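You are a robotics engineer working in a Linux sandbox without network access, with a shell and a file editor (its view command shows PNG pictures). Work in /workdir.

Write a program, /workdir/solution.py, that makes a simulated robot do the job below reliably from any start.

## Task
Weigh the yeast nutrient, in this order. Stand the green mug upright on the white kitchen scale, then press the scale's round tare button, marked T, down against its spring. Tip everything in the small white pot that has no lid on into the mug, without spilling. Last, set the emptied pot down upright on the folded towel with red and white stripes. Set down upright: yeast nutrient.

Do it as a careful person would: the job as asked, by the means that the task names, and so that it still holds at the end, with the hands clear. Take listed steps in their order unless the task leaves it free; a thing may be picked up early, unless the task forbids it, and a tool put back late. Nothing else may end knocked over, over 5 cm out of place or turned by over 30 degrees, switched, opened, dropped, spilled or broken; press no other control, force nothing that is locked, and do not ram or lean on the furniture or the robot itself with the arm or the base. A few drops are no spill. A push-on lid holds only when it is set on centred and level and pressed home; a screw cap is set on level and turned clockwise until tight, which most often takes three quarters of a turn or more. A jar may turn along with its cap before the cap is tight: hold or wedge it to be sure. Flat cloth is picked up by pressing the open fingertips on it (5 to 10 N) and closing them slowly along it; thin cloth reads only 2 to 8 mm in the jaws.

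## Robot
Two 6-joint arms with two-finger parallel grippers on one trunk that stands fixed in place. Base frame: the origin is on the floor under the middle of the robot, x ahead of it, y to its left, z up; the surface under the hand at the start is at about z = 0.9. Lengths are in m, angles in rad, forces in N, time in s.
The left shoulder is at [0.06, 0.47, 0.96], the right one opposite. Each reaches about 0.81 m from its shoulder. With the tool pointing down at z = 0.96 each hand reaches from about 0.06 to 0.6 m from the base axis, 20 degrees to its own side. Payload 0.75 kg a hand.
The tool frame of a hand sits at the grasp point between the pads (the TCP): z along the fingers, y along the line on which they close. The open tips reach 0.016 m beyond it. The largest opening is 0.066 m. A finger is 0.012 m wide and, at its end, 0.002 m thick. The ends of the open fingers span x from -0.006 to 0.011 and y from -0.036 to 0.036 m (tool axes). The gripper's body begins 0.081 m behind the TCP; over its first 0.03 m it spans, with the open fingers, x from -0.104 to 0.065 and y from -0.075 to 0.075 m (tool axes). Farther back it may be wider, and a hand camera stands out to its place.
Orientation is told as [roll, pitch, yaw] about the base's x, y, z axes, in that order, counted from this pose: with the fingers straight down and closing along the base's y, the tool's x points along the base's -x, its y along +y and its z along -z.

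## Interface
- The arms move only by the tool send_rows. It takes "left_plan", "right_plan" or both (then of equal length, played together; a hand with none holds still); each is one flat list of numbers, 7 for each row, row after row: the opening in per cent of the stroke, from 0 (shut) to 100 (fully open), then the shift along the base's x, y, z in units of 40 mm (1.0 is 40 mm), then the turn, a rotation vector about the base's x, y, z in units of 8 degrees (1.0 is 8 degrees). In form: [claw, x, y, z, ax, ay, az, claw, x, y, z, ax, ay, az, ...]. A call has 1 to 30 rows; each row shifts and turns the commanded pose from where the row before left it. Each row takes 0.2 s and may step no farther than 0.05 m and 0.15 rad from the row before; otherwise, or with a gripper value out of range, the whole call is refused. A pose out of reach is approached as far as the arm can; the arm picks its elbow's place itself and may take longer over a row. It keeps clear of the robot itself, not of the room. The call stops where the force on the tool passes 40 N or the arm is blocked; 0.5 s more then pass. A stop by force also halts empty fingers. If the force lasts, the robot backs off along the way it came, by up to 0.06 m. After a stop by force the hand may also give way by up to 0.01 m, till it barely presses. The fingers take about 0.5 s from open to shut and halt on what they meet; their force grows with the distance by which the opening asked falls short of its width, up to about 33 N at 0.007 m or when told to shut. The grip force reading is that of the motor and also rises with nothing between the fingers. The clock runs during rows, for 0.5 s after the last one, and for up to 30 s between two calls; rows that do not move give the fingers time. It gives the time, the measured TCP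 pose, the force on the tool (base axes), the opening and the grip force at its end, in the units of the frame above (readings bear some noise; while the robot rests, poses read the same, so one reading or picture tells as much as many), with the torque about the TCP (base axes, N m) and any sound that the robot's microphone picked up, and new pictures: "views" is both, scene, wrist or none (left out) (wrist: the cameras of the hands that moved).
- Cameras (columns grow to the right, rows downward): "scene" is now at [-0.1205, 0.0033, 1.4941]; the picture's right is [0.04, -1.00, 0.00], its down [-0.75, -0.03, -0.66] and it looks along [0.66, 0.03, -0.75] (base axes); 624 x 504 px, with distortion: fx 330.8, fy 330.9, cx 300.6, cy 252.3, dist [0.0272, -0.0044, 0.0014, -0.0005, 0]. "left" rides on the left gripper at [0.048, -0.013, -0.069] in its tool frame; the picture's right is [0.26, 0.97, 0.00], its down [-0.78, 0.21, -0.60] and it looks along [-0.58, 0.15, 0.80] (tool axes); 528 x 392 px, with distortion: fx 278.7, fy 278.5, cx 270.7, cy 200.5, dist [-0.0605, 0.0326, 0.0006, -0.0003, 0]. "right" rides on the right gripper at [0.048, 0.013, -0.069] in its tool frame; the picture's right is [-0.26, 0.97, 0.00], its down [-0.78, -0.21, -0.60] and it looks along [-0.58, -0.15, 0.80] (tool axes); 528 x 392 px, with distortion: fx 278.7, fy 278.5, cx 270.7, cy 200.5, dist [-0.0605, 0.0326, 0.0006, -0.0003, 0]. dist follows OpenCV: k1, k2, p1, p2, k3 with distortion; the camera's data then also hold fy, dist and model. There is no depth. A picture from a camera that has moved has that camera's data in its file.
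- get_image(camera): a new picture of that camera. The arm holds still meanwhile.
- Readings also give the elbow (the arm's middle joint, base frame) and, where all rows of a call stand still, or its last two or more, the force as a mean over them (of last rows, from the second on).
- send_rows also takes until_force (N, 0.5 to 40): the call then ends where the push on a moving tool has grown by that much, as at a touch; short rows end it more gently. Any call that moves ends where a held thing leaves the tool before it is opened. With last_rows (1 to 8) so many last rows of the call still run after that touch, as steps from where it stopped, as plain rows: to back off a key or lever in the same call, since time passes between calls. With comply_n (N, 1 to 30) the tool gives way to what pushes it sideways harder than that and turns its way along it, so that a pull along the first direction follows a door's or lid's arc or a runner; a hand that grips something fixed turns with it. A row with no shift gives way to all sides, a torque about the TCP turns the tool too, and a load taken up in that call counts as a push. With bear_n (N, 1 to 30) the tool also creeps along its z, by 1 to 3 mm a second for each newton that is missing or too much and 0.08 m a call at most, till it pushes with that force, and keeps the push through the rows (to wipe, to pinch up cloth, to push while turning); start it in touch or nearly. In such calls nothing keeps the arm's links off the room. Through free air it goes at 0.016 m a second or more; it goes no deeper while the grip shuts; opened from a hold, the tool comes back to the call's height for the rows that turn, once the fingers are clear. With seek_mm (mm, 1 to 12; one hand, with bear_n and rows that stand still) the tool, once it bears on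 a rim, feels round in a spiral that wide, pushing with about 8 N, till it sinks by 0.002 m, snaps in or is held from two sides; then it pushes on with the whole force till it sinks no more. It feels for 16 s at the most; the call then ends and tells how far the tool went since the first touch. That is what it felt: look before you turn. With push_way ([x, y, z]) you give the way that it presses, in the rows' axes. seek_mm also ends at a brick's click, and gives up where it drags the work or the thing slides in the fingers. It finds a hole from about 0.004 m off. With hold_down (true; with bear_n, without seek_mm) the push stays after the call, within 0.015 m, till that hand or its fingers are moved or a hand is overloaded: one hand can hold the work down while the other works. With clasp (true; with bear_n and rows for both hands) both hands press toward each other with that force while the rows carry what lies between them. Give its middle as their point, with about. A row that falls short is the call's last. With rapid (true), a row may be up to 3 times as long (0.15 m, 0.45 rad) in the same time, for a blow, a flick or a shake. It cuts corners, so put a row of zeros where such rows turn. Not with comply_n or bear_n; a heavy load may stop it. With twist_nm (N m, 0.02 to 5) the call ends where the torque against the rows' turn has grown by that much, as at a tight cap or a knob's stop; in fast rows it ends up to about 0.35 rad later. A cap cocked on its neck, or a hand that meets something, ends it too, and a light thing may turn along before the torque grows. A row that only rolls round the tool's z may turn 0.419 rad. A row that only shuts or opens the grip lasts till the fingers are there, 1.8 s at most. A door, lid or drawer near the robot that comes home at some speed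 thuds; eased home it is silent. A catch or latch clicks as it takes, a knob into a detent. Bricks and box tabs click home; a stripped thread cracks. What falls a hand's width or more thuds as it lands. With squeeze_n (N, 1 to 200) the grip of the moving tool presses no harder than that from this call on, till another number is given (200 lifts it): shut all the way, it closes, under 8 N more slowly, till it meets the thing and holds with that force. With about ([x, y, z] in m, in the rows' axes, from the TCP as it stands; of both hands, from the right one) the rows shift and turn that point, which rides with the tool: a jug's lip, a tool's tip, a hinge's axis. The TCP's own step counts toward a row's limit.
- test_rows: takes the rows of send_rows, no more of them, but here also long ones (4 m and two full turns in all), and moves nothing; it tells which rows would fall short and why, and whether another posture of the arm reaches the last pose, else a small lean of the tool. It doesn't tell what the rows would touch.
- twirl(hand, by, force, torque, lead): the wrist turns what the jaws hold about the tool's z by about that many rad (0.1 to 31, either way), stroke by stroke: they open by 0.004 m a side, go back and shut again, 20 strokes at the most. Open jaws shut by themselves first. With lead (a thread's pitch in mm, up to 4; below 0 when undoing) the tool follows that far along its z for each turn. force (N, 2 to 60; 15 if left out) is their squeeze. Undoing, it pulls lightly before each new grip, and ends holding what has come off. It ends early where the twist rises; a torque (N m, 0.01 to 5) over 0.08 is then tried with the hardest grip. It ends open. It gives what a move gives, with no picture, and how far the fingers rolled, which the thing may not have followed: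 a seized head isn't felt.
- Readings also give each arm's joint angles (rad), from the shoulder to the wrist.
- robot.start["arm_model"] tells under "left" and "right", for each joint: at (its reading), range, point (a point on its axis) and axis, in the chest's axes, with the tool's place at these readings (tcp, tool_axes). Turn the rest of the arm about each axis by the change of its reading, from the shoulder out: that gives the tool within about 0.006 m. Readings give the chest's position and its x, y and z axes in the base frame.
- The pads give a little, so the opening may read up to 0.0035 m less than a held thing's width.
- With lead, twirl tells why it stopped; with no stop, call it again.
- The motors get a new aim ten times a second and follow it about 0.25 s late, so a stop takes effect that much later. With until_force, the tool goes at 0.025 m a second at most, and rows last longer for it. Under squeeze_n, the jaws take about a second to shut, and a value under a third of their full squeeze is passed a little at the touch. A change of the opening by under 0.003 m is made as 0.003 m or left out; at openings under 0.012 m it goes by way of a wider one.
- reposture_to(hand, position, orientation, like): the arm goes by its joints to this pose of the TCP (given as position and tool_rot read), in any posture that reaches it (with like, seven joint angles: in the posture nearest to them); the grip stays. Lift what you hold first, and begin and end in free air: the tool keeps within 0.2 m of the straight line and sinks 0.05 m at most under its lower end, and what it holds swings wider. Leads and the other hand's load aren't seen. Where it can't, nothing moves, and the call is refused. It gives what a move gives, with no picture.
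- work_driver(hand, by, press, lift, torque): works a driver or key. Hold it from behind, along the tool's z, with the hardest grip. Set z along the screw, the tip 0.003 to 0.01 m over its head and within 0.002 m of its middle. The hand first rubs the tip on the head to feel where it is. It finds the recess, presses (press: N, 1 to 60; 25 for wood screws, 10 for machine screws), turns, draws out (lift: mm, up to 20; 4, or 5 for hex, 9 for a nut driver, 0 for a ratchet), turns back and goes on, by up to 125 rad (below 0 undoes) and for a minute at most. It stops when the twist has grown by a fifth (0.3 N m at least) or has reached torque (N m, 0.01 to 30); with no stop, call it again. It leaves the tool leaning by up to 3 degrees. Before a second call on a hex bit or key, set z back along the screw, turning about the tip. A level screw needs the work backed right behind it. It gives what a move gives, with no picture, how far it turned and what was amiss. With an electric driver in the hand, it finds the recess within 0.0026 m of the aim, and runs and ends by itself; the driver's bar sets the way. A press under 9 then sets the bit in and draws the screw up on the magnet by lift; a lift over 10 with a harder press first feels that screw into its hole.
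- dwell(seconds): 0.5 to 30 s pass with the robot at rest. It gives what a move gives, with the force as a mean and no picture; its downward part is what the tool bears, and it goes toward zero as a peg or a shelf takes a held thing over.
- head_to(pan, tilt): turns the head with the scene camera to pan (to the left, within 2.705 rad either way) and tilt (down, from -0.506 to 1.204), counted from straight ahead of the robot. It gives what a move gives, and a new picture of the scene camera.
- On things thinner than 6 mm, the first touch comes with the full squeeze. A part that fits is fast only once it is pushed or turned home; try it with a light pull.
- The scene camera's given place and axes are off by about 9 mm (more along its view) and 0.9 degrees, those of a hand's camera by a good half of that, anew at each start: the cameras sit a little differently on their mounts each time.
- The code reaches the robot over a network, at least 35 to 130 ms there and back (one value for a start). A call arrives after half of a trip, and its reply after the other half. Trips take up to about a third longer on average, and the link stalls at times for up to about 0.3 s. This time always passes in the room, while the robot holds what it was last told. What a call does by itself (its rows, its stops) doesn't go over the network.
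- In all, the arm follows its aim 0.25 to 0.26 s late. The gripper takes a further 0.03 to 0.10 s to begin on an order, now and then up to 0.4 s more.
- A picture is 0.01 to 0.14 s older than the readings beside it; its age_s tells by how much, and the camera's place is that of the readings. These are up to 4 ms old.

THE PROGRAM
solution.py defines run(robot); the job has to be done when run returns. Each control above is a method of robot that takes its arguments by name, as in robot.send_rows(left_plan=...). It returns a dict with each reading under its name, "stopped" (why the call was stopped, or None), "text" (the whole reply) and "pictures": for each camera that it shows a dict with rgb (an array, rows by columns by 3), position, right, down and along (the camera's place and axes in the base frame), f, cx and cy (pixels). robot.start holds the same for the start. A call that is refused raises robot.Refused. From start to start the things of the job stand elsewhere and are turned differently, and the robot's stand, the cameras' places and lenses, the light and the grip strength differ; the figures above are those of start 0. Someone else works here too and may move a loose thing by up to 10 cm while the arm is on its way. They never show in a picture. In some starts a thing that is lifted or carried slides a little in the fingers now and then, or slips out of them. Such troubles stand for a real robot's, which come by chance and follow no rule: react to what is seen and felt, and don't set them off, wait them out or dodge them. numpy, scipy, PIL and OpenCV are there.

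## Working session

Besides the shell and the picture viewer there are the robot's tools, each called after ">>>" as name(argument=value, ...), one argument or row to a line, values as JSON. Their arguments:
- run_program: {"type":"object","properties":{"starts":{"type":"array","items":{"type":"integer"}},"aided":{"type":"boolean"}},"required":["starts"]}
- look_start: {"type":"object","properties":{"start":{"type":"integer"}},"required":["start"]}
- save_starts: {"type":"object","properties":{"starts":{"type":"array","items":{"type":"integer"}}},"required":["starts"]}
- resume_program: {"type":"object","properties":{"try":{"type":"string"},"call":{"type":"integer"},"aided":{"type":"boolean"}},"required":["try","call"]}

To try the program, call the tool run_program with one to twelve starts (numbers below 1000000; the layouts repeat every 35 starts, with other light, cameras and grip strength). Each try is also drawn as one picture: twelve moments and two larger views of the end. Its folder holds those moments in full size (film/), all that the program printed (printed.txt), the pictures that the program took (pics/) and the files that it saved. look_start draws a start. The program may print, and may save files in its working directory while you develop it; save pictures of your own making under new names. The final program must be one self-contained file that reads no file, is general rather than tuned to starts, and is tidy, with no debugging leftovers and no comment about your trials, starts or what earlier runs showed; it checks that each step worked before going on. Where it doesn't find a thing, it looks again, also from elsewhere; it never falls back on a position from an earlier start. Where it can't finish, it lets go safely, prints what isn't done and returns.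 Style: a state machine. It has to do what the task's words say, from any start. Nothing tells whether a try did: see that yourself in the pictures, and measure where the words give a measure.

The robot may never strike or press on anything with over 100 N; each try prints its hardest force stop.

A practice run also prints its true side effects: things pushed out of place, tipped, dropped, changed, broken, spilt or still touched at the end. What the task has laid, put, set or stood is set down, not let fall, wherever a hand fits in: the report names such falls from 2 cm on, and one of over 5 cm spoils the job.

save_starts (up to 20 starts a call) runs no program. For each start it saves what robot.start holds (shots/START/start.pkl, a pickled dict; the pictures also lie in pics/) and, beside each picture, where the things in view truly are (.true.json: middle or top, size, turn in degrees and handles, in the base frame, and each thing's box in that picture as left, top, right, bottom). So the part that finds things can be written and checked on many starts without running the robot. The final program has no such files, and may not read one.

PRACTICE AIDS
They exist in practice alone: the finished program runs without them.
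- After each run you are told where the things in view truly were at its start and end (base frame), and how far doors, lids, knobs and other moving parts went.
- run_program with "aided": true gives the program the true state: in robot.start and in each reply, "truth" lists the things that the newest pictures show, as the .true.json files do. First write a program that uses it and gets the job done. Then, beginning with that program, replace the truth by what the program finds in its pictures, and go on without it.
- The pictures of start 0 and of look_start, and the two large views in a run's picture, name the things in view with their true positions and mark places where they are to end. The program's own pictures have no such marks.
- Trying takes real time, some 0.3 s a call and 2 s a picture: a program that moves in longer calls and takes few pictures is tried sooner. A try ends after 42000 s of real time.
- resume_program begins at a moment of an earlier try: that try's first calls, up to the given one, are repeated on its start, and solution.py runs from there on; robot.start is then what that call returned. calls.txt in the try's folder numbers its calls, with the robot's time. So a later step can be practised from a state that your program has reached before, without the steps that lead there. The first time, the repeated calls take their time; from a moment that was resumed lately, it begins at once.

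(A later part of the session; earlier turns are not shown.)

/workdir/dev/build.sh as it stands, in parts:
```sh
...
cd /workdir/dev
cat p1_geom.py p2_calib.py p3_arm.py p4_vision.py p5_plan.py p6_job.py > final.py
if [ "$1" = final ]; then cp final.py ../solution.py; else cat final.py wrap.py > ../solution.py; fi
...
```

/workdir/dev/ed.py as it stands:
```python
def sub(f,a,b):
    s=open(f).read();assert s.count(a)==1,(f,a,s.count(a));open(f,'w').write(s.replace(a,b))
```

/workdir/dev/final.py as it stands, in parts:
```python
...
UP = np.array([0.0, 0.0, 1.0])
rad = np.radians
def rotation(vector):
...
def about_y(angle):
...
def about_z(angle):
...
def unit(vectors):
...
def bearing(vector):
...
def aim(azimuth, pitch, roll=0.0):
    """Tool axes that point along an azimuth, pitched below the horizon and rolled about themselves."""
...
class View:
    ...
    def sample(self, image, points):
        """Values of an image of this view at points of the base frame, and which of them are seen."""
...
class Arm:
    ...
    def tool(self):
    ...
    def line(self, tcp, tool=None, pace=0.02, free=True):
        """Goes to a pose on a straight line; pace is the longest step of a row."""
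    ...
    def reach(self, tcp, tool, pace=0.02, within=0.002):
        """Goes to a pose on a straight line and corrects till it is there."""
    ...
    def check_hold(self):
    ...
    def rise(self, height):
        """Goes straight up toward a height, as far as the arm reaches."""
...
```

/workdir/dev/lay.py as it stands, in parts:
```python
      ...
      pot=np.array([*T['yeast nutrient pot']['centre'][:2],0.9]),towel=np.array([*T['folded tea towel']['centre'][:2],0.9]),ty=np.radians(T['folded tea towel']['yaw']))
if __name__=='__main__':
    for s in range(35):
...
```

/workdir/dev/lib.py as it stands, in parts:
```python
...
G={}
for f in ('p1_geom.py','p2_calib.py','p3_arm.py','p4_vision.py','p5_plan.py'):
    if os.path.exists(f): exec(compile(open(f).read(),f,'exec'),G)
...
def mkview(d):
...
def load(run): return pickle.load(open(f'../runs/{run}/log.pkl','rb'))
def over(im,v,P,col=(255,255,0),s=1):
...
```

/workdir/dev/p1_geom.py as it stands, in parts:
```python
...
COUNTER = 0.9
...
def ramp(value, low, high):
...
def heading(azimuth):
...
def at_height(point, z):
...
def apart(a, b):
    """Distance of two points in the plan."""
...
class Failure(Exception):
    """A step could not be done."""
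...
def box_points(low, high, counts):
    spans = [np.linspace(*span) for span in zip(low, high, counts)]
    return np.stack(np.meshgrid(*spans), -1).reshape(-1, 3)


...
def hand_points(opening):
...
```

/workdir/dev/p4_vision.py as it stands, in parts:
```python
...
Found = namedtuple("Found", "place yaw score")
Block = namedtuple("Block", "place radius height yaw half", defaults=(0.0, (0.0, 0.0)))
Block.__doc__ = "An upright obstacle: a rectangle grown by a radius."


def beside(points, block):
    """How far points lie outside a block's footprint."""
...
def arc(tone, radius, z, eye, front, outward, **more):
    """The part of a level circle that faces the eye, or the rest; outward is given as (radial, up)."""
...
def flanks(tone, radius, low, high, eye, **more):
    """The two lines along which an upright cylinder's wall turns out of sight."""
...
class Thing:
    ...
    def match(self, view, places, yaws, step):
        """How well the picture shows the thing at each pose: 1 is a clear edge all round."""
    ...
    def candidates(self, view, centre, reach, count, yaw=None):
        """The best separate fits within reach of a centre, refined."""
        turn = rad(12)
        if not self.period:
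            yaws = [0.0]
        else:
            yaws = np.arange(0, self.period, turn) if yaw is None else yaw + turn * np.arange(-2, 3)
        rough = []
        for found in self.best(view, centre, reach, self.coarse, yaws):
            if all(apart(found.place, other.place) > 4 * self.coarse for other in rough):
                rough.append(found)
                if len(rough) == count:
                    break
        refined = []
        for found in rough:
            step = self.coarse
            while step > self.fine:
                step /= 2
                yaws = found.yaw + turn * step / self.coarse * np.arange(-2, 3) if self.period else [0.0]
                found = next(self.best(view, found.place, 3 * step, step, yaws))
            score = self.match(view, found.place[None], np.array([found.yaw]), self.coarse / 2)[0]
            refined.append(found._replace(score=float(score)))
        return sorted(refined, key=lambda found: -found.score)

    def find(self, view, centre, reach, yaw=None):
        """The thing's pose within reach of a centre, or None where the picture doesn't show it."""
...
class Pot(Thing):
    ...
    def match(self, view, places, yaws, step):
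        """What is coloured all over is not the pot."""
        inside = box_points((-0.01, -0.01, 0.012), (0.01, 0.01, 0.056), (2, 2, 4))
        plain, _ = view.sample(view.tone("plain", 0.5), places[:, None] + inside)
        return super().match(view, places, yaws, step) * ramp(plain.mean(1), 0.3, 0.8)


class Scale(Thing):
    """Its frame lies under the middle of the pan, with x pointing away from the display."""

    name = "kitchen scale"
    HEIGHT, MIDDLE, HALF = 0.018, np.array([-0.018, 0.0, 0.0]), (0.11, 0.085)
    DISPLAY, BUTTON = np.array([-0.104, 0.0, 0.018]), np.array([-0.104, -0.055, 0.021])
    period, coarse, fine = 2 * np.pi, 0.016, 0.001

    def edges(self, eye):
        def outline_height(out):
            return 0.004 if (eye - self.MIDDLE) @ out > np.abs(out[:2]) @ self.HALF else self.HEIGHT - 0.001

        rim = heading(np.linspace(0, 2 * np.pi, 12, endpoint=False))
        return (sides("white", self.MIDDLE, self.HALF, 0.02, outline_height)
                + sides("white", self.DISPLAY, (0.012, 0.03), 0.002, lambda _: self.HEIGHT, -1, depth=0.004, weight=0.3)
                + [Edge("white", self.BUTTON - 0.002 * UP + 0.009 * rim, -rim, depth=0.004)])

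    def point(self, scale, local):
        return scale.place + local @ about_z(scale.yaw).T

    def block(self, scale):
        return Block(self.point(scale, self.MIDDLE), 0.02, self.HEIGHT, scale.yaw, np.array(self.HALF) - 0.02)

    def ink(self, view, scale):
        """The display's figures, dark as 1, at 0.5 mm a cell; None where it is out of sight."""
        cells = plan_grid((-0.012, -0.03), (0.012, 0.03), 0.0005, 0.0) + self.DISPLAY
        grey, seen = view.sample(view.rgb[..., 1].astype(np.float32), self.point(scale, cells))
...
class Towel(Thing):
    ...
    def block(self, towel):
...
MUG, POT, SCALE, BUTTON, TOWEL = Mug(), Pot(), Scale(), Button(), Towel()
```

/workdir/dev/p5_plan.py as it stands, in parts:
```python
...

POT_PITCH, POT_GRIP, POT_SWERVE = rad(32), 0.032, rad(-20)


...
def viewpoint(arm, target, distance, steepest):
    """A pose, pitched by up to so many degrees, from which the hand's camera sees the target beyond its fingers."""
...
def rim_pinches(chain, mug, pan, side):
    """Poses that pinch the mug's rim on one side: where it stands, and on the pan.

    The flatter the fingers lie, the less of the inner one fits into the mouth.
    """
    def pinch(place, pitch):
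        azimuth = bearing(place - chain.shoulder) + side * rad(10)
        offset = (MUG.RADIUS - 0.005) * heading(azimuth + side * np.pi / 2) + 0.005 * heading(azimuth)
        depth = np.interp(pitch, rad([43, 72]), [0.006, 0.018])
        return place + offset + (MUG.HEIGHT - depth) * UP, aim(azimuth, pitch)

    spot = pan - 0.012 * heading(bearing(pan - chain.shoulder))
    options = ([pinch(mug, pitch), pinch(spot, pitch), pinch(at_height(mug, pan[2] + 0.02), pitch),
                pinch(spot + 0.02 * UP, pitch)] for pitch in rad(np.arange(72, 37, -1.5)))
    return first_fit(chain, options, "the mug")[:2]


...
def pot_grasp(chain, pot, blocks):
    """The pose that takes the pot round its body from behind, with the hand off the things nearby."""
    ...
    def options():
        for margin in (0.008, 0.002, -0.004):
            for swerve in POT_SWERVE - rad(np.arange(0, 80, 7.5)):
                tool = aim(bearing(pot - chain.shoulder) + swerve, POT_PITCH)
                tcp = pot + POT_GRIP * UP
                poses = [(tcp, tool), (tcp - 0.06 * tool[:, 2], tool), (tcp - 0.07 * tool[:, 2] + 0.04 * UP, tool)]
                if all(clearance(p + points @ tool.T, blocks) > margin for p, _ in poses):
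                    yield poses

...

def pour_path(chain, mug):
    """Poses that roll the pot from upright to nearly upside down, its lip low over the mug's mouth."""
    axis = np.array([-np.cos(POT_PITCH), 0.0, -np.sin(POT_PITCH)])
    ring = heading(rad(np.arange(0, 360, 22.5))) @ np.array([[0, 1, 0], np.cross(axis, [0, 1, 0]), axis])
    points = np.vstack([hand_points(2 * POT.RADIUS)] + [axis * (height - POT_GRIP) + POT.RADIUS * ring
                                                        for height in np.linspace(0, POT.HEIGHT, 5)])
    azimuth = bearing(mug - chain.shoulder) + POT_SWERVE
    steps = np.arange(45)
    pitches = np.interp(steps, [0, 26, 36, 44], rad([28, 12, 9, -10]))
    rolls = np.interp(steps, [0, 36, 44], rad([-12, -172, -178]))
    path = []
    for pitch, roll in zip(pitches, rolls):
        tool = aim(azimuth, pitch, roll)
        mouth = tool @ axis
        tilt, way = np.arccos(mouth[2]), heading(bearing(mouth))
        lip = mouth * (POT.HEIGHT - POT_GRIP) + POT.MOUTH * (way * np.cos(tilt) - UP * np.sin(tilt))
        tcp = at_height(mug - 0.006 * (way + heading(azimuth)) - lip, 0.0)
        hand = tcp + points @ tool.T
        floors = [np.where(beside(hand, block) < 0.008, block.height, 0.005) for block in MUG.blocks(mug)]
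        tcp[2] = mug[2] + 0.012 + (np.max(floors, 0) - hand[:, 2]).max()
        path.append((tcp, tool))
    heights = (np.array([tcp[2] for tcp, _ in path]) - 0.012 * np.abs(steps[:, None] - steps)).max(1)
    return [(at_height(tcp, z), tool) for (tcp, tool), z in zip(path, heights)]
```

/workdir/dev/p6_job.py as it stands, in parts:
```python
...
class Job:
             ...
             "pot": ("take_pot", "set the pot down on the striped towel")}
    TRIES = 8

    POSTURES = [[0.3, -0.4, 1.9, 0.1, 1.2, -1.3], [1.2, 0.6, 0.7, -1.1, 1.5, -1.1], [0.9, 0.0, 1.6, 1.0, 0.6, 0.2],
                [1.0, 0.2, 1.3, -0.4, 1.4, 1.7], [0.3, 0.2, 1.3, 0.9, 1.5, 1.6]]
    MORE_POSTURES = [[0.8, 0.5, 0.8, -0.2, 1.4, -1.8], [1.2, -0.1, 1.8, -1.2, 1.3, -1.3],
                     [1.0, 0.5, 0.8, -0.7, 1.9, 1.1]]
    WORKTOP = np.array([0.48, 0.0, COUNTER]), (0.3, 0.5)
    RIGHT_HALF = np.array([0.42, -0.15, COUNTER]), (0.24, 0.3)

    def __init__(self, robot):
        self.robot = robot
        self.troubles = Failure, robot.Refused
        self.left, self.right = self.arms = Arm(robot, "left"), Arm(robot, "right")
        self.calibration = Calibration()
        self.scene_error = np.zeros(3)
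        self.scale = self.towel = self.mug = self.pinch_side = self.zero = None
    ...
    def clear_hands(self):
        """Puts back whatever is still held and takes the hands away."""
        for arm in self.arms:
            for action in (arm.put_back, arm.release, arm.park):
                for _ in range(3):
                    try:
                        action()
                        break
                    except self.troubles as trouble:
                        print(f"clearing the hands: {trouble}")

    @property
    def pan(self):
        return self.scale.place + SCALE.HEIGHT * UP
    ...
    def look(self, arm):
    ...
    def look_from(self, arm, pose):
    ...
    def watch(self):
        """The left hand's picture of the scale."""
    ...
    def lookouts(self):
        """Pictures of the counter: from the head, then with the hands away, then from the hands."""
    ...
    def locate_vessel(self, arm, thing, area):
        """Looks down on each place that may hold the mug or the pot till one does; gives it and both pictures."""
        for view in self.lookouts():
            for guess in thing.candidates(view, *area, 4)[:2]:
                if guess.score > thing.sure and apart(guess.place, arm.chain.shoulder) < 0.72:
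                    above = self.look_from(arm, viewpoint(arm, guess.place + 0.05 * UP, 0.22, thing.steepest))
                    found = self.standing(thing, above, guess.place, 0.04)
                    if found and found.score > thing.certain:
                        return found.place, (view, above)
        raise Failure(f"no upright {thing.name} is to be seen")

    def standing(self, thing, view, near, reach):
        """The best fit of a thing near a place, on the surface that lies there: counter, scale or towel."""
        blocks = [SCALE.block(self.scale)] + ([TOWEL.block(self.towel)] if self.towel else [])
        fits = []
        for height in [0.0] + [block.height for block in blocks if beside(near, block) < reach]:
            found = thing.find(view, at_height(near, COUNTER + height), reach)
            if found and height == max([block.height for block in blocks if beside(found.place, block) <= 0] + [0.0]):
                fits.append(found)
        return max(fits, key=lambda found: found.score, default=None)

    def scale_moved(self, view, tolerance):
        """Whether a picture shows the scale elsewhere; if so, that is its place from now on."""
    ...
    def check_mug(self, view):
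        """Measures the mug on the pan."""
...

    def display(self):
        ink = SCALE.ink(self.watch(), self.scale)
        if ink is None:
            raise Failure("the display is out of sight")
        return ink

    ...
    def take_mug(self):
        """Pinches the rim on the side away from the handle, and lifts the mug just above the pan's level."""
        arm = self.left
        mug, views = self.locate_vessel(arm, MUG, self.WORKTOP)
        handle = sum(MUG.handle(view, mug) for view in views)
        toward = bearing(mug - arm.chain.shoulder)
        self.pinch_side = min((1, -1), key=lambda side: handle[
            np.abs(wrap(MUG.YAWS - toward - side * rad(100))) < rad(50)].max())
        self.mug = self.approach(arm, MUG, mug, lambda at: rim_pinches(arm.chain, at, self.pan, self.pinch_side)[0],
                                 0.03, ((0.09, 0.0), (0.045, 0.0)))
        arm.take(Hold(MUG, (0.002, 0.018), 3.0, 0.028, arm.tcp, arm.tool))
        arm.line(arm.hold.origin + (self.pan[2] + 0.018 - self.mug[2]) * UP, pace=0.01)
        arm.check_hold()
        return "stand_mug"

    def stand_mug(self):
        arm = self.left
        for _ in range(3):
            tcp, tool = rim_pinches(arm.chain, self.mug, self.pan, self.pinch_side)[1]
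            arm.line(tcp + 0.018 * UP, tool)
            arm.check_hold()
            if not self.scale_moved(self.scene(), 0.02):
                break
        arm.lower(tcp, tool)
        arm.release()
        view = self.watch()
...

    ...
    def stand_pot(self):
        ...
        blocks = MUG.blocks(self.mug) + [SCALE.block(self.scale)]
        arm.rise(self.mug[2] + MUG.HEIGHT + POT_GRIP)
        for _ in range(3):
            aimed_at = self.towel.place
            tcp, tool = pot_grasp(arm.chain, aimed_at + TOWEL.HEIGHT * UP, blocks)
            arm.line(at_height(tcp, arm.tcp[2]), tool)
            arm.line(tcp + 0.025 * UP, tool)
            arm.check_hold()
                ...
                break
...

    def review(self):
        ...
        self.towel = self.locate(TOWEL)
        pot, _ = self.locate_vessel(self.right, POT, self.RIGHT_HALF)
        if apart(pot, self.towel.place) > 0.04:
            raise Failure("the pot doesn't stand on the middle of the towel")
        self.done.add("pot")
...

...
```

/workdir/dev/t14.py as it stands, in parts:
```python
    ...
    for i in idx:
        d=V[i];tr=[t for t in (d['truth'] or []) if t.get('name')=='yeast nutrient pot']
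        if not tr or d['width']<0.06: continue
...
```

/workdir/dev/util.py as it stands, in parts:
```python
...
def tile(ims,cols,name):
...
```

View /workdir/dev/z.png

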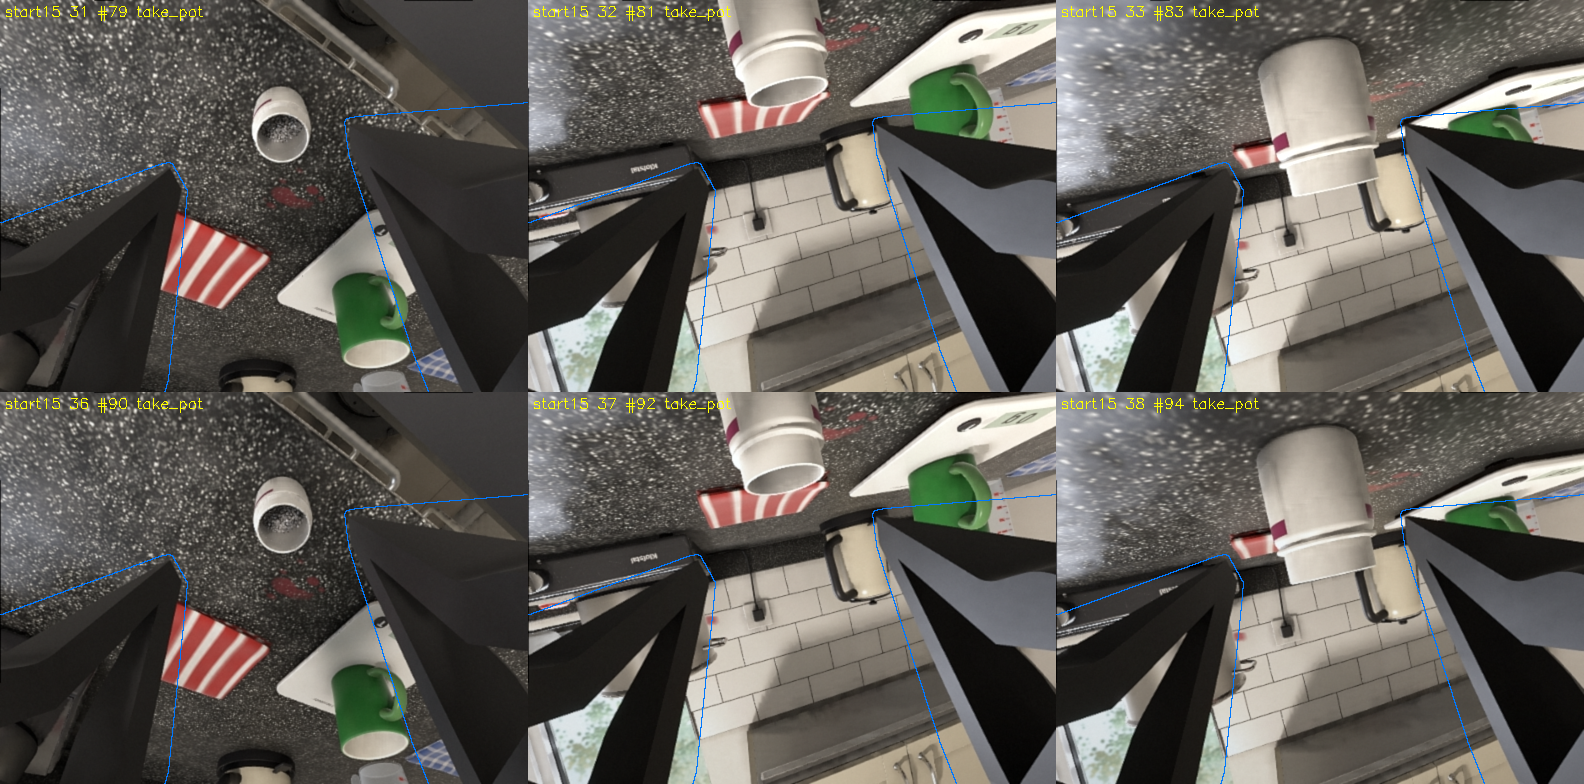

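```bash
cd /workdir/dev; mkdir -p v14; cp p?_*.py v14/; cat > e7.py <<'E'
from ed import sub
sub('p4_vision.py','''        refined = []
        for found in rough:
''','''        refined = []
        for found in rough + [Found(centre, np.median(yaws), 0.0)]:
''')
sub('p4_vision.py','"""The best separate fits within reach of a centre, refined."""','"""The best separate fits within reach of a centre, and the one at the centre itself, refined."""')
E
python3 e7.py
cat > t15.py <<'E'
from lib import *
import glob,time
PITCH=rad(32)
def model(view,tcp,tool,ahead,up,lean):
    pass
class Held(Pot):
    def edges(self,eye):
        return (flanks("white",self.RADIUS,0.002,0.04,eye)+flanks("white",self.NECK,0.051,0.059,eye)+[arc("white",self.RADIUS-0.0005,0.0005,eye,True,(1,-1)),arc("white",self.NECK,self.HEIGHT,eye,True,(0,1))])
H=Held()
ims=[]
for run,idx in (('014_start16',(36,37,42,43)),('014_start7',(36,37,42,43))):
    D=load(run);V=D['views']
    for i in idx:
        d=V[i];v=mkview(d);tcp,tool=d['tcp'],d['tool']
        F=tool@aim(0,PITCH).T   # pot frame axes in base
        foot=tcp-0.032*F[:,2]
        eye=(v.place-foot)@F;a=bearing(eye);e=np.array([np.hypot(*eye[:2]),0,eye[2]])
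        im=cv2.resize(v.rgb,None,fx=1,fy=1)
        for E in H.edges(e)+[arc('white',0.0235,z,e,True,(0,1)) for z in (0.045,0.048)]:
            over(im,v,foot+E.points@about_z(a).T@F.T)
        ims.append(im)
    print(eye)
tile(ims,4,'z.png')
E
python3 t15.py
```

```text
[-0.0801  0.0119  0.0266]
[-0.0878  0.0136  0.0262]
```

View /workdir/dev/z.png

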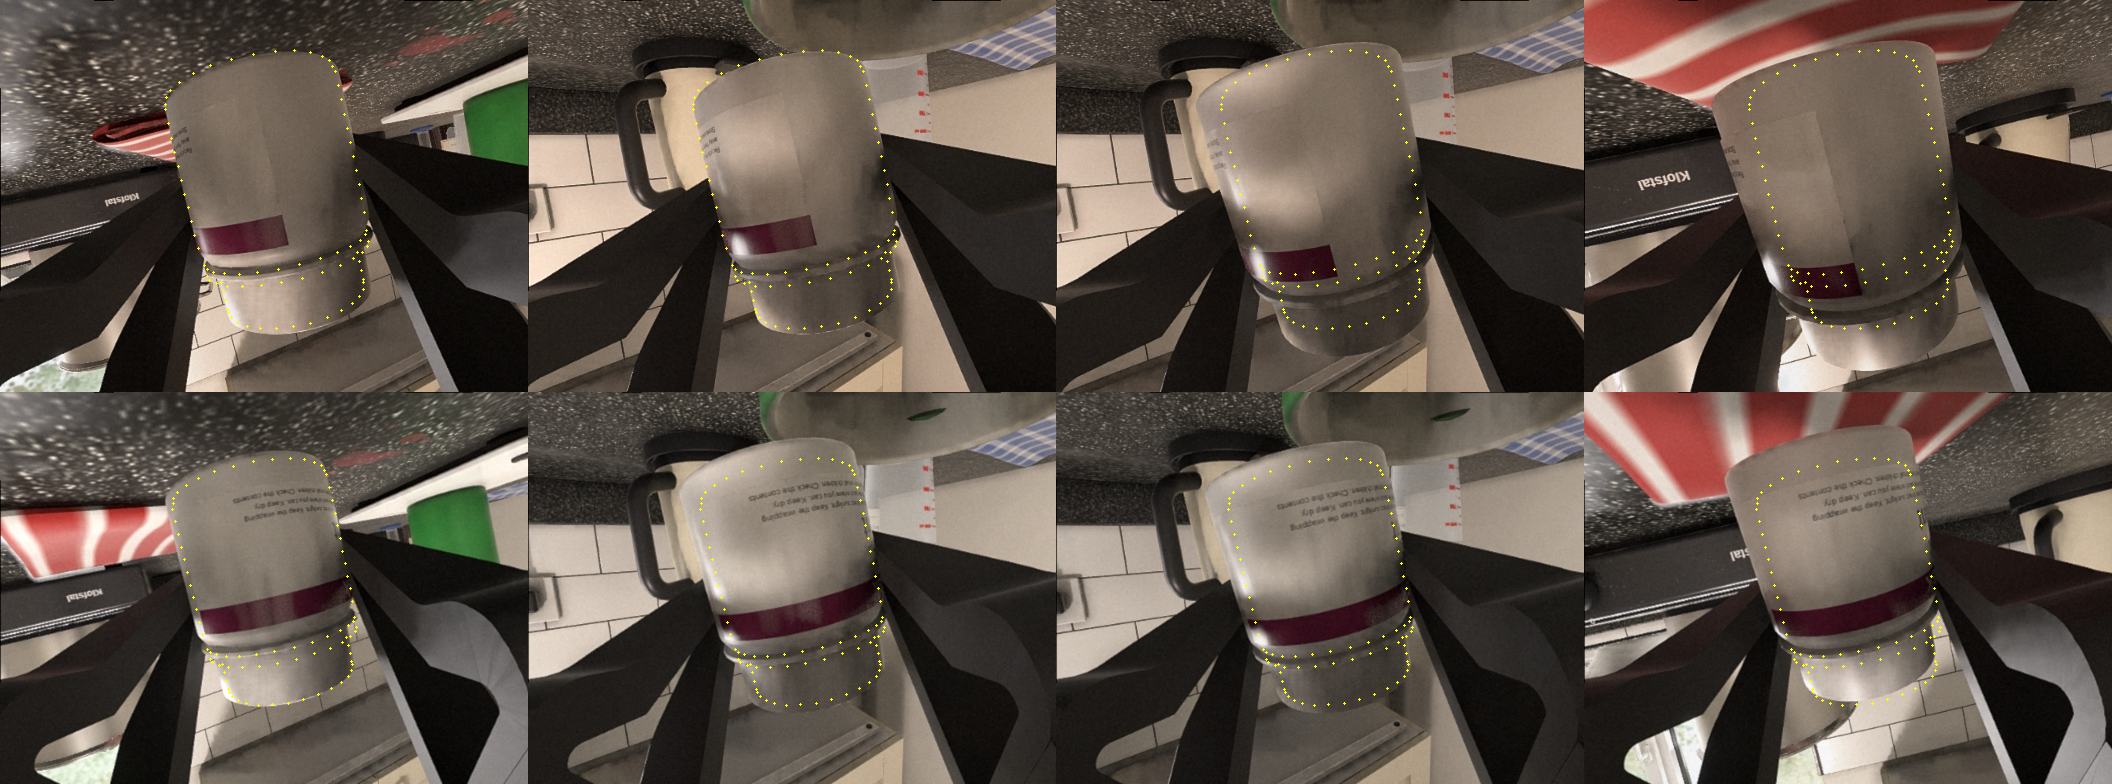

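```bash
cd /workdir/dev; cat > t15.py <<'E'
from lib import *
import glob,time
PITCH=rad(32)
def outline(self,eye):
    return (flanks("white",self.RADIUS,0.002,0.04,eye)+flanks("white",self.NECK,0.051,0.059,eye)+[arc("white",self.RADIUS-0.0005,0.0005,eye,True,(1,-1)),arc("white",self.NECK,self.HEIGHT,eye,True,(0,1))])
def seat(self,view,foot,axes):
    eye=(view.place-foot)@axes
    edges=outline(self,np.array([np.hypot(eye[0],eye[1]),0,eye[2]]));turn=about_z(bearing(eye)).T
    points=np.vstack([e.points for e in edges])@turn
    across=np.vstack([unit(np.cross(np.gradient(e.points,axis=0)@turn,e.points@turn-eye)) for e in edges])
    middle=0.03*UP
    best=np.zeros(4)
    for step,counts in ((0.002,(9,1,8,6)),(0.001,(3,2,2,3)),(0.0005,(3,2,2,3)),(0.0003,(2,2,2,2))):
        grid=best+np.stack(np.meshgrid(*[np.arange(-n,n+1) for n in counts]),-1).reshape(-1,4)*[step,step,step,30*step]
        turns=rotation(grid[:,3:]*[0,1,0])
        img=np.log(cv2.GaussianBlur(view.rgb.astype(np.float32),(0,0),max(1,1200*step))+15)
        a,b=(view.sample(img,foot+(np.einsum('nij,kj->nki',turns,points+s*0.7*max(step,0.0007)*across-middle)+middle+grid[:,None,:3])@axes.T)[0] for s in (1,-1))
        scores=np.tanh(np.linalg.norm(a-b,axis=-1)/0.3).mean(1)
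        best=grid[scores.argmax()]
    R=about_y(best[3]);return best,scores.max(),foot+axes@(middle+best[:3]-R@middle),axes@R,points
if __name__=='__main__':
  ims=[]
  for run in sys.argv[1:]:
    D=load(run);V=D['views'];ref=None
    for i,d in enumerate(V):
        if d['side']!='right' or not 0.036<d['width']<0.052: continue
        v=mkview(d);tcp,tool=d['tcp'],d['tool']
        F=tool@aim(0,PITCH).T
        foot=tcp-0.032*F[:,2];t=time.time()
        b,s,f,A,P=seat(POT,v,foot,F)
        tr=[x for x in d['truth'] if x.get('name')=='yeast nutrient pot']
        msg=''
        if tr:
            c=(np.array(tr[0]['centre'])-foot)@F-0.03*UP
            if ref is None: ref=c-b[:3]
            msg=f"err {((b[:3]-c+ref)*1000).round(1)} tilt {tr[0]['tilt']} mine {np.degrees(np.arccos(A[2,2])):.0f}"
        print(run[9:],i,d['state'],(b[:3]*1000).round(1),f"{np.degrees(b[3]):.1f} s{s:.2f} w{d['width']*1000:.1f}",msg)
        im=v.rgb.copy();over(im,v,f+P@A.T);cv2.putText(im,f"{run[9:]} {i} {s:.2f}",(4,16),0,0.5,(255,255,0),1);ims.append(im[:,80:440])
  tile(ims,6,'z.png');print(time.time()-t)
E
python3 t15.py 014_start16 014_start7 014_start14
```

```text
16 35 take_pot [-1.   1.   0.7] 2.9 s0.78 w45.7 err [0. 0. 0.] tilt 0 mine 3
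16 36 take_pot [-1.8  0.8  1. ] -1.0 s0.87 w45.7 err [ 0.3 -0.2  0.4] tilt 0 mine 1
16 37 pour [-1.3  0.5  0.8] -1.7 s0.81 w45.7 err [-0.   2.4 -0.9] tilt 11 mine 12
16 40 pour [-6.5  0.  -1. ] -5.2 s0.84 w44.0 err [-0.2  0.6 -0.6] tilt 157 mine 153
16 42 pour [-9.   0.5  1.2] 6.9 s0.81 w42.6 err [ 0.3  2.5 -0.5] tilt 12 mine 11
16 43 stand_pot [-13.    0.8   2.5] 10.7 s0.88 w41.8 err [0.9 2.4 0.5] tilt 11 mine 10
7 35 take_pot [-2.5 -0.2 -0.8] 1.9 s0.82 w45.8 err [0. 0. 0.] tilt 0 mine 2
7 36 take_pot [-2.5 -0.5 -0.7] -0.7 s0.84 w45.8 err [-0.3 -0.4 -0.1] tilt 0 mine 1
7 37 pour [-8.3  0.  -2.3] 5.2 s0.72 w43.9 err [-1.1  1.6 -0.5] tilt 11 mine 11
7 40 pour [-8.5  0.  -2. ] 3.4 s0.95 w43.8 err [-1.9 -5.4 -0.4] tilt 162 mine 161
7 42 pour [-8.1  0.  -2.3] 10.0 s0.72 w43.7 err [-1.   1.4 -0.5] tilt 11 mine 12
7 43 stand_pot [-9.   0.3 -5.5] 13.1 s0.81 w43.7 err [0.3 2.  0.3] tilt 12 mine 13
14 35 take_pot [-1.   0.5  0.5] 0.9 s0.75 w46.0 err [0. 0. 0.] tilt 0 mine 1
14 36 take_pot [-1.   0.5  0.5] 0.0 s0.83 w46.0 err [ 0.6 -0.3 -0.1] tilt 0 mine 0
14 37 pour [-3.2  0.3  0.3] 2.4 s0.75 w45.5 err [ 0.8 -2.9 -2.1] tilt 11 mine 11
14 40 pour [-7.3  0.5  0.2] -0.2 s0.84 w44.0 err [2.6 9.9 0.1] tilt 158 mine 157
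14 42 pour [-7.   0.5  0.3] 3.3 s0.75 w44.0 err [ 1.  -2.1 -0.6] tilt 9 mine 11
14 43 stand_pot [-6.8  0.5  0. ] 0.9 s0.77 w44.0 err [ 0.6 -2.   1.1] tilt 2 mine 1
0.3574333190917969
```

View /workdir/dev/z.png

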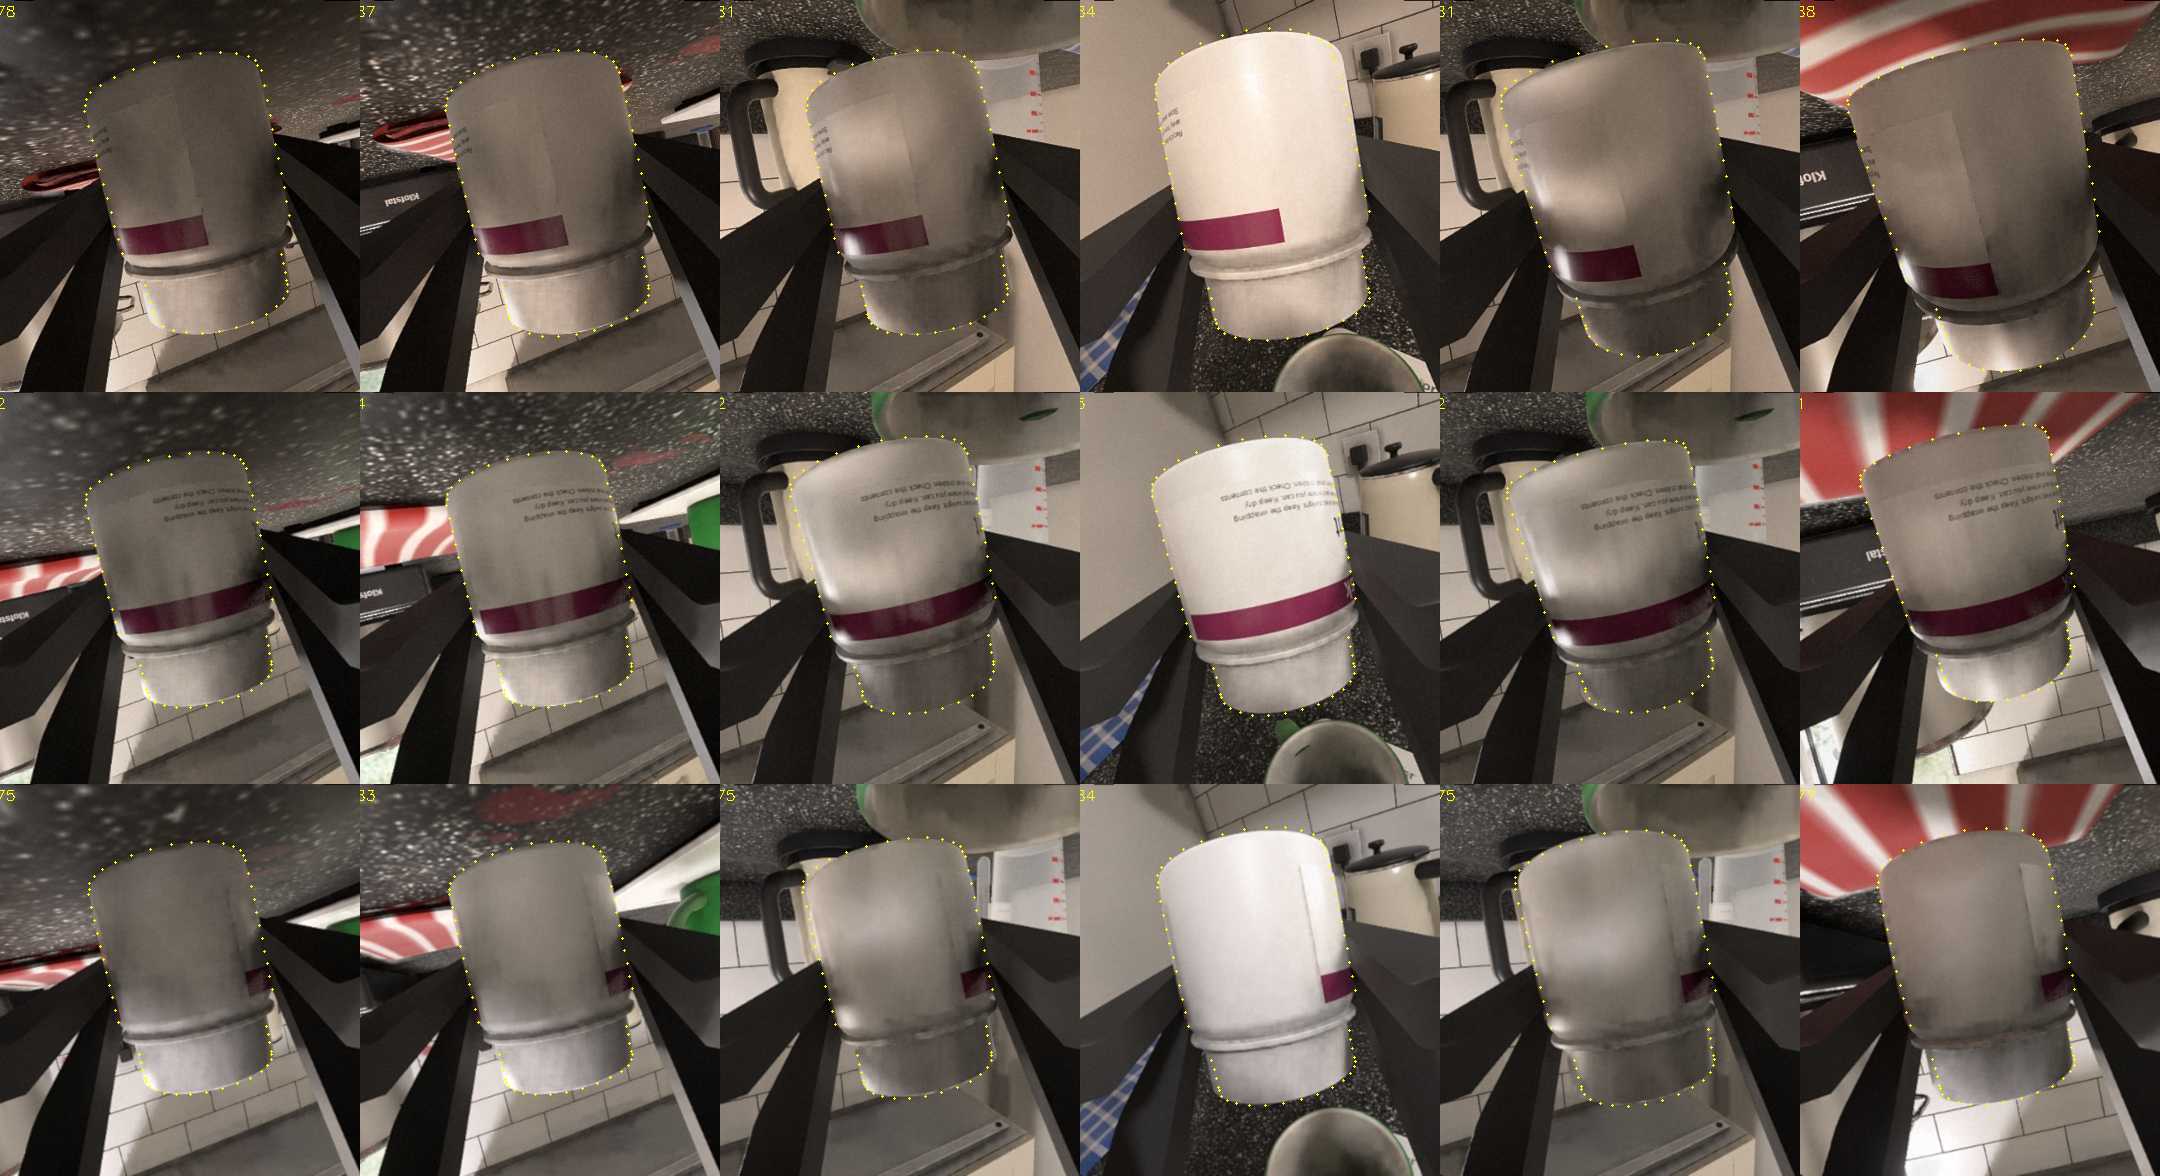

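```bash
cd /workdir/dev; python3 t15.py 014_start10 014_start11 014_start15 014_start17 014_start18 014_start20 014_start22 | awk '{print}' | cut -c1-110 | head -50
cat > e8.py <<'E'
from ed import sub
f='p4_vision.py'
sub(f,'''Block.__doc__ = "An upright obstacle: a rectangle grown by a radius."
''','''Block.__doc__ = "An upright obstacle: a rectangle grown by a radius."
Seat = namedtuple("Seat", "foot axes")
Seat.__doc__ = "How the pot sits in the fingers: the middle of its foot and its axes (ahead, left, up), in the tool's."
''')
sub(f,'''        return super().match(view, places, yaws, step) * ramp(plain.mean(1), 0.3, 0.8)
''','''        return super().match(view, places, yaws, step) * ramp(plain.mean(1), 0.3, 0.8)

    def seat(self, view, tcp, tool, meant):
        """Fits its outline in the picture of the hand that holds it; None where that doesn't show it."""
        middle = self.HEIGHT / 2 * UP
        origin, axes = tcp + tool @ (meant.foot + meant.axes @ middle), tool @ meant.axes
        eye = (view.place - origin) @ axes
        facing = about_z(bearing(eye))
        own_eye = eye @ facing + middle
        edges = (flanks("", self.RADIUS, 0.002, 0.04, own_eye) + flanks("", self.NECK, 0.051, 0.059, own_eye)
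                 + [arc("", self.RADIUS - 0.0005, 0.0005, own_eye, True, (1, -1)),
                    arc("", self.NECK, self.HEIGHT, own_eye, True, (0, 1))])
        lines = [(edge.points - middle) @ facing.T for edge in edges]
        points = np.vstack(lines)
        across = unit(np.cross(np.vstack([np.gradient(line, axis=0) for line in lines]), points - eye))
        best = np.zeros(4)
        for step, counts in ((0.002, [10, 1, 8, 6]), (0.001, [3, 2, 2, 3]), (0.0005, [3, 2, 2, 3])):
            slides = best + box_points(np.negative(counts), counts, 2 * np.array(counts) + 1) * step * [1, 1, 1, 30]
            leans = rotation(slides[:, 3:] * [0, 1, 0]).transpose(0, 2, 1)
            image = np.log(cv2.GaussianBlur(view.rgb.astype(np.float32), (0, 0), max(1.0, 1200 * step)) + 15)
            inner, outer = (view.sample(image, origin + ((points + gap * across) @ leans + slides[:, None, :3]) @ axes.T)[0]
                            for gap in (-0.7 * step, 0.7 * step))
            scores = np.tanh(np.linalg.norm(inner - outer, axis=-1) / 0.3).mean(1)
            best = slides[scores.argmax()]
        if scores.max() < 0.55:
            return None
        return Seat(meant.foot + meant.axes @ (middle + best[:3] - about_y(best[3]) @ middle),
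                    meant.axes @ about_y(best[3]))
''')
sub('p1_geom.py','''    return np.stack(np.meshgrid(*spans), -1).reshape(-1, 3)
''','''    return np.stack(np.meshgrid(*spans), -1).reshape(-1, len(spans))
''')
f='p5_plan.py'
sub(f,'''POT_PITCH, POT_GRIP, POT_SWERVE = rad(32), 0.032, rad(-20)
''','''POT_PITCH, POT_SWERVE = rad(32), rad(-20)
POT_SEAT = Seat([0.005, 0.0, -0.032] @ aim(0.0, POT_PITCH), aim(0.0, POT_PITCH).T)
''')
sub(f,"tcp = pot + POT_GRIP * UP","tcp = pot - tool @ POT_SEAT.foot")
sub(f,'''def pour_path(chain, mug):''','''def pour_path(chain, mug, seat):''')
sub(f,'''    axis = np.array([-np.cos(POT_PITCH), 0.0, -np.sin(POT_PITCH)])
    ring = heading(rad(np.arange(0, 360, 22.5))) @ np.array([[0, 1, 0], np.cross(axis, [0, 1, 0]), axis])
    points = np.vstack([hand_points(2 * POT.RADIUS)] + [axis * (height - POT_GRIP) + POT.RADIUS * ring
                                                        for height in np.linspace(0, POT.HEIGHT, 5)])
''','''    ring = POT.RADIUS * heading(rad(np.arange(0, 360, 22.5)))
    wall = np.vstack([ring + height * UP for height in np.linspace(0, POT.HEIGHT, 5)])
    points = np.vstack([hand_points(2 * POT.RADIUS), seat.foot + wall @ seat.axes.T])
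''')
sub(f,"mouth = tool @ axis","mouth = tool @ seat.axes[:, 2]")
sub(f,"lip = mouth * (POT.HEIGHT - POT_GRIP) + POT.MOUTH","lip = tool @ seat.foot + POT.HEIGHT * mouth + POT.MOUTH")
f='p6_job.py'
sub(f,"RIGHT_HALF = np.array([0.42, -0.15, COUNTER]), (0.24, 0.3)","RIGHT_HALF = np.array([0.46, -0.15, COUNTER]), (0.3, 0.3)")
sub(f,'''        """Looks down on each place that may hold the mug or the pot till one does; gives it and both pictures."""
        for view in self.lookouts():
            for guess in thing.candidates(view, *area, 4)[:2]:
                if guess.score > thing.sure and apart(guess.place, arm.chain.shoulder) < 0.72:
                    above = self.look_from(arm, viewpoint(arm, guess.place + 0.05 * UP, 0.22, thing.steepest))
                    found = self.standing(thing, above, guess.place, 0.04)
                    if found and found.score > thing.certain:
                        return found.place, (view, above)
        raise Failure(f"no upright {thing.name} is to be seen")

    def standing(self, thing, view, near, reach):
        """The best fit of a thing near a place, on the surface that lies there: counter, scale or towel."""
        blocks = [SCALE.block(self.scale)] + ([TOWEL.block(self.towel)] if self.towel else [])
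        fits = []
        for height in [0.0] + [block.height for block in blocks if beside(near, block) < reach]:
            found = thing.find(view, at_height(near, COUNTER + height), reach)
            if found and height == max([block.height for block in blocks if beside(found.place, block) <= 0] + [0.0]):
                fits.append(found)
        return max(fits, key=lambda found: found.score, default=None)
''','''        """Looks down on each place that may hold the mug or the pot till one does; gives it and both pictures."""
        for view in self.lookouts():
            for guess in thing.candidates(view, *area, 4)[:2]:
                if guess.score > thing.sure and apart(guess.place, arm.chain.shoulder) < 0.76:
                    place, above = self.look_down(arm, thing, guess.place)
                    if place is not None:
                        return place, (view, above)
        raise Failure(f"no upright {thing.name} is to be seen")

    def look_down(self, arm, thing, near):
        """Where a thing stands near a place, on the counter, the scale or the towel (or None), and the picture."""
        view = self.look_from(arm, viewpoint(arm, near + 0.05 * UP, 0.22, thing.steepest))
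        blocks = [SCALE.block(self.scale)] + ([TOWEL.block(self.towel)] if self.towel else [])
        place, score = None, thing.certain
        for height in [0.0] + [block.height for block in blocks if beside(near, block) < 0.04]:
            found = thing.find(view, at_height(near, COUNTER + height), 0.04)
            if found and found.score > score and height == max(
                    [block.height for block in blocks if beside(found.place, block) <= 0], default=0.0):
                place, score = found.place, found.score
        return place, view
''')
sub(f,'''    def display(self):
''','''    def seat(self):
        """Sees how the pot sits in the right hand, as it may have slid."""
        arm = self.right
        view = arm.look()
        arm.check_hold()
        seat = POT.seat(view, arm.tcp, arm.tool, POT_SEAT)
        if seat is None:
            raise Failure("the pot doesn't sit in the fingers as it should")
        return seat

    def display(self):
''')
sub(f,'''        for _ in range(3):
            aimed_at, path = self.mug, pour_path(arm.chain, self.mug)
            arm.rise(path[0][0][2])
            arm.reach(*path[0])
            arm.check_hold()
            self.check_mug(self.watch())
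            if apart(self.mug, aimed_at) < 0.004:
                break
''','''        path = pour_path(arm.chain, self.mug, POT_SEAT)
        for _ in range(4):
            arm.rise(path[0][0][2])
            arm.reach(*path[0])
            self.check_mug(self.watch())
            path = pour_path(arm.chain, self.mug, self.seat())
            if np.linalg.norm(path[0][0] - arm.tcp) < 0.006:
                break
''')
sub(f,'''        arm.rise(self.mug[2] + MUG.HEIGHT + POT_GRIP)
        for _ in range(3):
            aimed_at = self.towel.place
            tcp, tool = pot_grasp(arm.chain, aimed_at + TOWEL.HEIGHT * UP, blocks)
''','''        arm.rise(self.mug[2] + MUG.HEIGHT + 0.04)
        for _ in range(3):
            aimed_at = self.towel.place
            tcp, tool = pot_grasp(arm.chain, aimed_at + TOWEL.HEIGHT * UP, blocks)
            tcp += tool @ (POT_SEAT.foot - self.seat().foot)
''')
sub(f,'''        pot, _ = self.locate_vessel(self.right, POT, self.RIGHT_HALF)
        if apart(pot, self.towel.place) > 0.04:
''','''        pot, _ = self.look_down(self.right, POT, self.towel.place)
        if pot is None or apart(pot, self.towel.place) > 0.04:
''')
sub(f,"(self.pan[2] + 0.018 - self.mug[2])","(self.pan[2] + 0.025 - self.mug[2])")
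sub(f,"arm.line(tcp + 0.018 * UP, tool)","arm.line(tcp + 0.025 * UP, tool)")
sub('p5_plan.py',"pinch(at_height(mug, pan[2] + 0.02), pitch),\n                pinch(spot + 0.02 * UP, pitch)]","pinch(at_height(mug, pan[2] + 0.025), pitch),\n                pinch(spot + 0.025 * UP, pitch)]")
E
python3 e8.py; awk 'length>120{print FILENAME": "FNR}' p?_*.py
```

```text
10 35 take_pot [-5.3  0.   3. ] 1.9 s0.80 w45.1 err [0. 0. 0.] tilt 0 mine 2
10 36 take_pot [-5.3  0.3  2.8] 2.4 s0.83 w45.1 err [-0.1 -0.7  0.7] tilt 0 mine 3
10 37 pour [-5.  -0.6  2.5] -2.8 s0.71 w45.1 err [ 0.1 -5.2 -1.3] tilt 11 mine 13
10 40 pour [-6.8  0.   2.5] -2.1 s0.94 w44.8 err [-1.5  4.3 -0.5] tilt 157 mine 156
10 42 pour [-5.8 -0.5  2.5] -2.4 s0.72 w44.8 err [-0.6 -5.3 -1.5] tilt 11 mine 12
10 43 stand_pot [-6.2  0.   2.3] 1.4 s0.82 w44.8 err [ 0.7 -2.7 -2.3] tilt 0 mine 1
11 35 take_pot [-2.2  0.   0.7] -0.9 s0.80 w45.8 err [0. 0. 0.] tilt 0 mine 1
11 36 take_pot [-2.8  0.   0.5] -3.1 s0.84 w45.8 err [-1.4  0.8 -0.1] tilt 0 mine 3
11 37 pour [-14.5   0.5  -6. ] 22.3 s0.59 w45.8 err [-11.4   3.5  -1.7] tilt 14 mine 21
11 40 pour [-4.3  0.3 -4. ] -6.5 s0.92 w45.5 err [-2.2 -3.8  1.4] tilt 153 mine 151
11 42 pour [-11.5   1.   -5. ] 16.8 s0.57 w45.5 err [-9.1  3.7 -0.3] tilt 14 mine 17
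11 43 stand_pot [-3.5  0.3 -7.5] -10.1 s0.83 w45.5 err [-1.   1.7 -0.7] tilt 10 mine 10
15 40 take_pot [-3.8  0.   2.2] 2.4 s0.73 w45.7 err [0. 0. 0.] tilt 0 mine 2
15 41 take_pot [-3.7  0.   2.5] 3.4 s0.75 w45.7 err [-0.2 -0.4  0.8] tilt 0 mine 3
15 42 pour [-5.8  0.   0.5] 11.2 s0.75 w45.7 err [-3.7 -3.1 -3.1] tilt 11 mine 13
15 45 pour [-4.5  0.   2.5] -0.9 s0.92 w45.7 err [-2.2  6.7 -2.1] tilt 158 mine 157
15 47 pour [-3.7 -0.3  1.3] 5.8 s0.77 w45.7 err [-1.  -3.5 -3.6] tilt 11 mine 11
15 48 stand_pot [-3.4 -0.3  2.2] 1.4 s0.80 w45.7 err [ 1.9  0.7 -1.3] tilt 0 mine 1
17 38 take_pot [-0.8  0.   0.7] 1.4 s0.73 w45.7 err [0. 0. 0.] tilt 0 mine 1
17 39 take_pot [-1.6  0.3  0.4] 0.7 s0.73 w45.7 err [ 0.   1.6 -0.1] tilt 0 mine 1
17 40 pour [-2.1  0.   0.7] 0.9 s0.84 w45.7 err [ 0.9 -1.1 -0.3] tilt 11 mine 11
17 43 pour [-1.5  0.2  1. ] -1.0 s0.91 w45.7 err [ 2.3 10.2  1.1] tilt 158 mine 157
17 45 pour [-1.3  0.   1. ] -0.3 s0.83 w45.7 err [ 1.7 -0.  -0.3] tilt 11 mine 11
17 46 stand_pot [-2.   0.5  0. ] -0.9 s0.88 w45.7 err [-0.5 -4.1 -0.5] tilt 0 mine 1
18 35 take_pot [-2.   0.5  0.5] 1.4 s0.84 w45.9 err [0. 0. 0.] tilt 0 mine 1
18 36 take_pot [-2.3  0.3  0.8] -2.2 s0.84 w45.6 err [-0.9 -0.4  0.6] tilt 0 mine 3
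18 37 pour [-2.   0.5  0.5] 0.9 s0.83 w45.6 err [-0.4 -1.6 -1.9] tilt 11 mine 11
18 40 pour [-2.8  0.5  0.7] -1.7 s0.91 w45.6 err [-1.3 -3.6  0.8] tilt 158 mine 156
18 42 pour [-1.8  0.5  0.5] 1.2 s0.83 w45.6 err [-0.4 -2.8 -2. ] tilt 11 mine 11
18 43 stand_pot [-3.8  0.5 -0.8] -3.4 s0.81 w45.6 err [-1.5 -3.3 -4.2] tilt 0 mine 3
20 35 take_pot [1.5 0.5 0.8] 1.7 s0.76 w46.2 err [0. 0. 0.] tilt 0 mine 1
20 36 take_pot [1.3 0.5 0.7] 3.1 s0.79 w46.2 err [-0.6  0.4  1.2] tilt 0 mine 3
20 37 pour [0.  0.  0.5] 1.2 s0.83 w46.2 err [-0.8 -0.3  0.2] tilt 11 mine 11
20 40 pour [0.8 0.3 0.7] -0.7 s0.87 w46.0 err [-0.3 -7.6  0.6] tilt 158 mine 157
20 42 pour [0.8 0.5 0.7] -0.9 s0.83 w46.0 err [0.5 0.  1.6] tilt 12 mine 12
20 43 stand_pot [0.8 0.5 0.5] 0.9 s0.84 w46.0 err [-2.   1.4 -0.1] tilt 1 mine 1
22 37 take_pot [ 1.2 -0.5  2.7] 2.6 s0.80 w46.4 err [0. 0. 0.] tilt 0 mine 3
22 38 take_pot [-0.8  0.5  1.5] 1.4 s0.86 w46.4 err [-1.4  1.5 -0.5] tilt 0 mine 2
22 39 pour [-0.2 -0.5  2.5] 1.5 s0.91 w46.4 err [ 1.2  2.8 -0. ] tilt 12 mine 11
22 42 pour [-0.1  0.   2.7] -1.7 s0.90 w46.3 err [ 1.2 -3.5  2.1] tilt 158 mine 156
22 44 pour [-0.5 -0.5  2.5] 2.1 s0.91 w46.3 err [0.7 2.8 0.6] tilt 11 mine 11
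22 45 stand_pot [ 1.  -0.3  2.5] 1.0 s0.87 w46.3 err [ 1.4 -0.1  0.4] tilt 1 mine 1
0.5073699951171875
p4_vision.py: 193
```

```bash
cd /workdir/dev; python3 t15.py 014_start11 014_start15 >/dev/null
```

```text
(no output)
```

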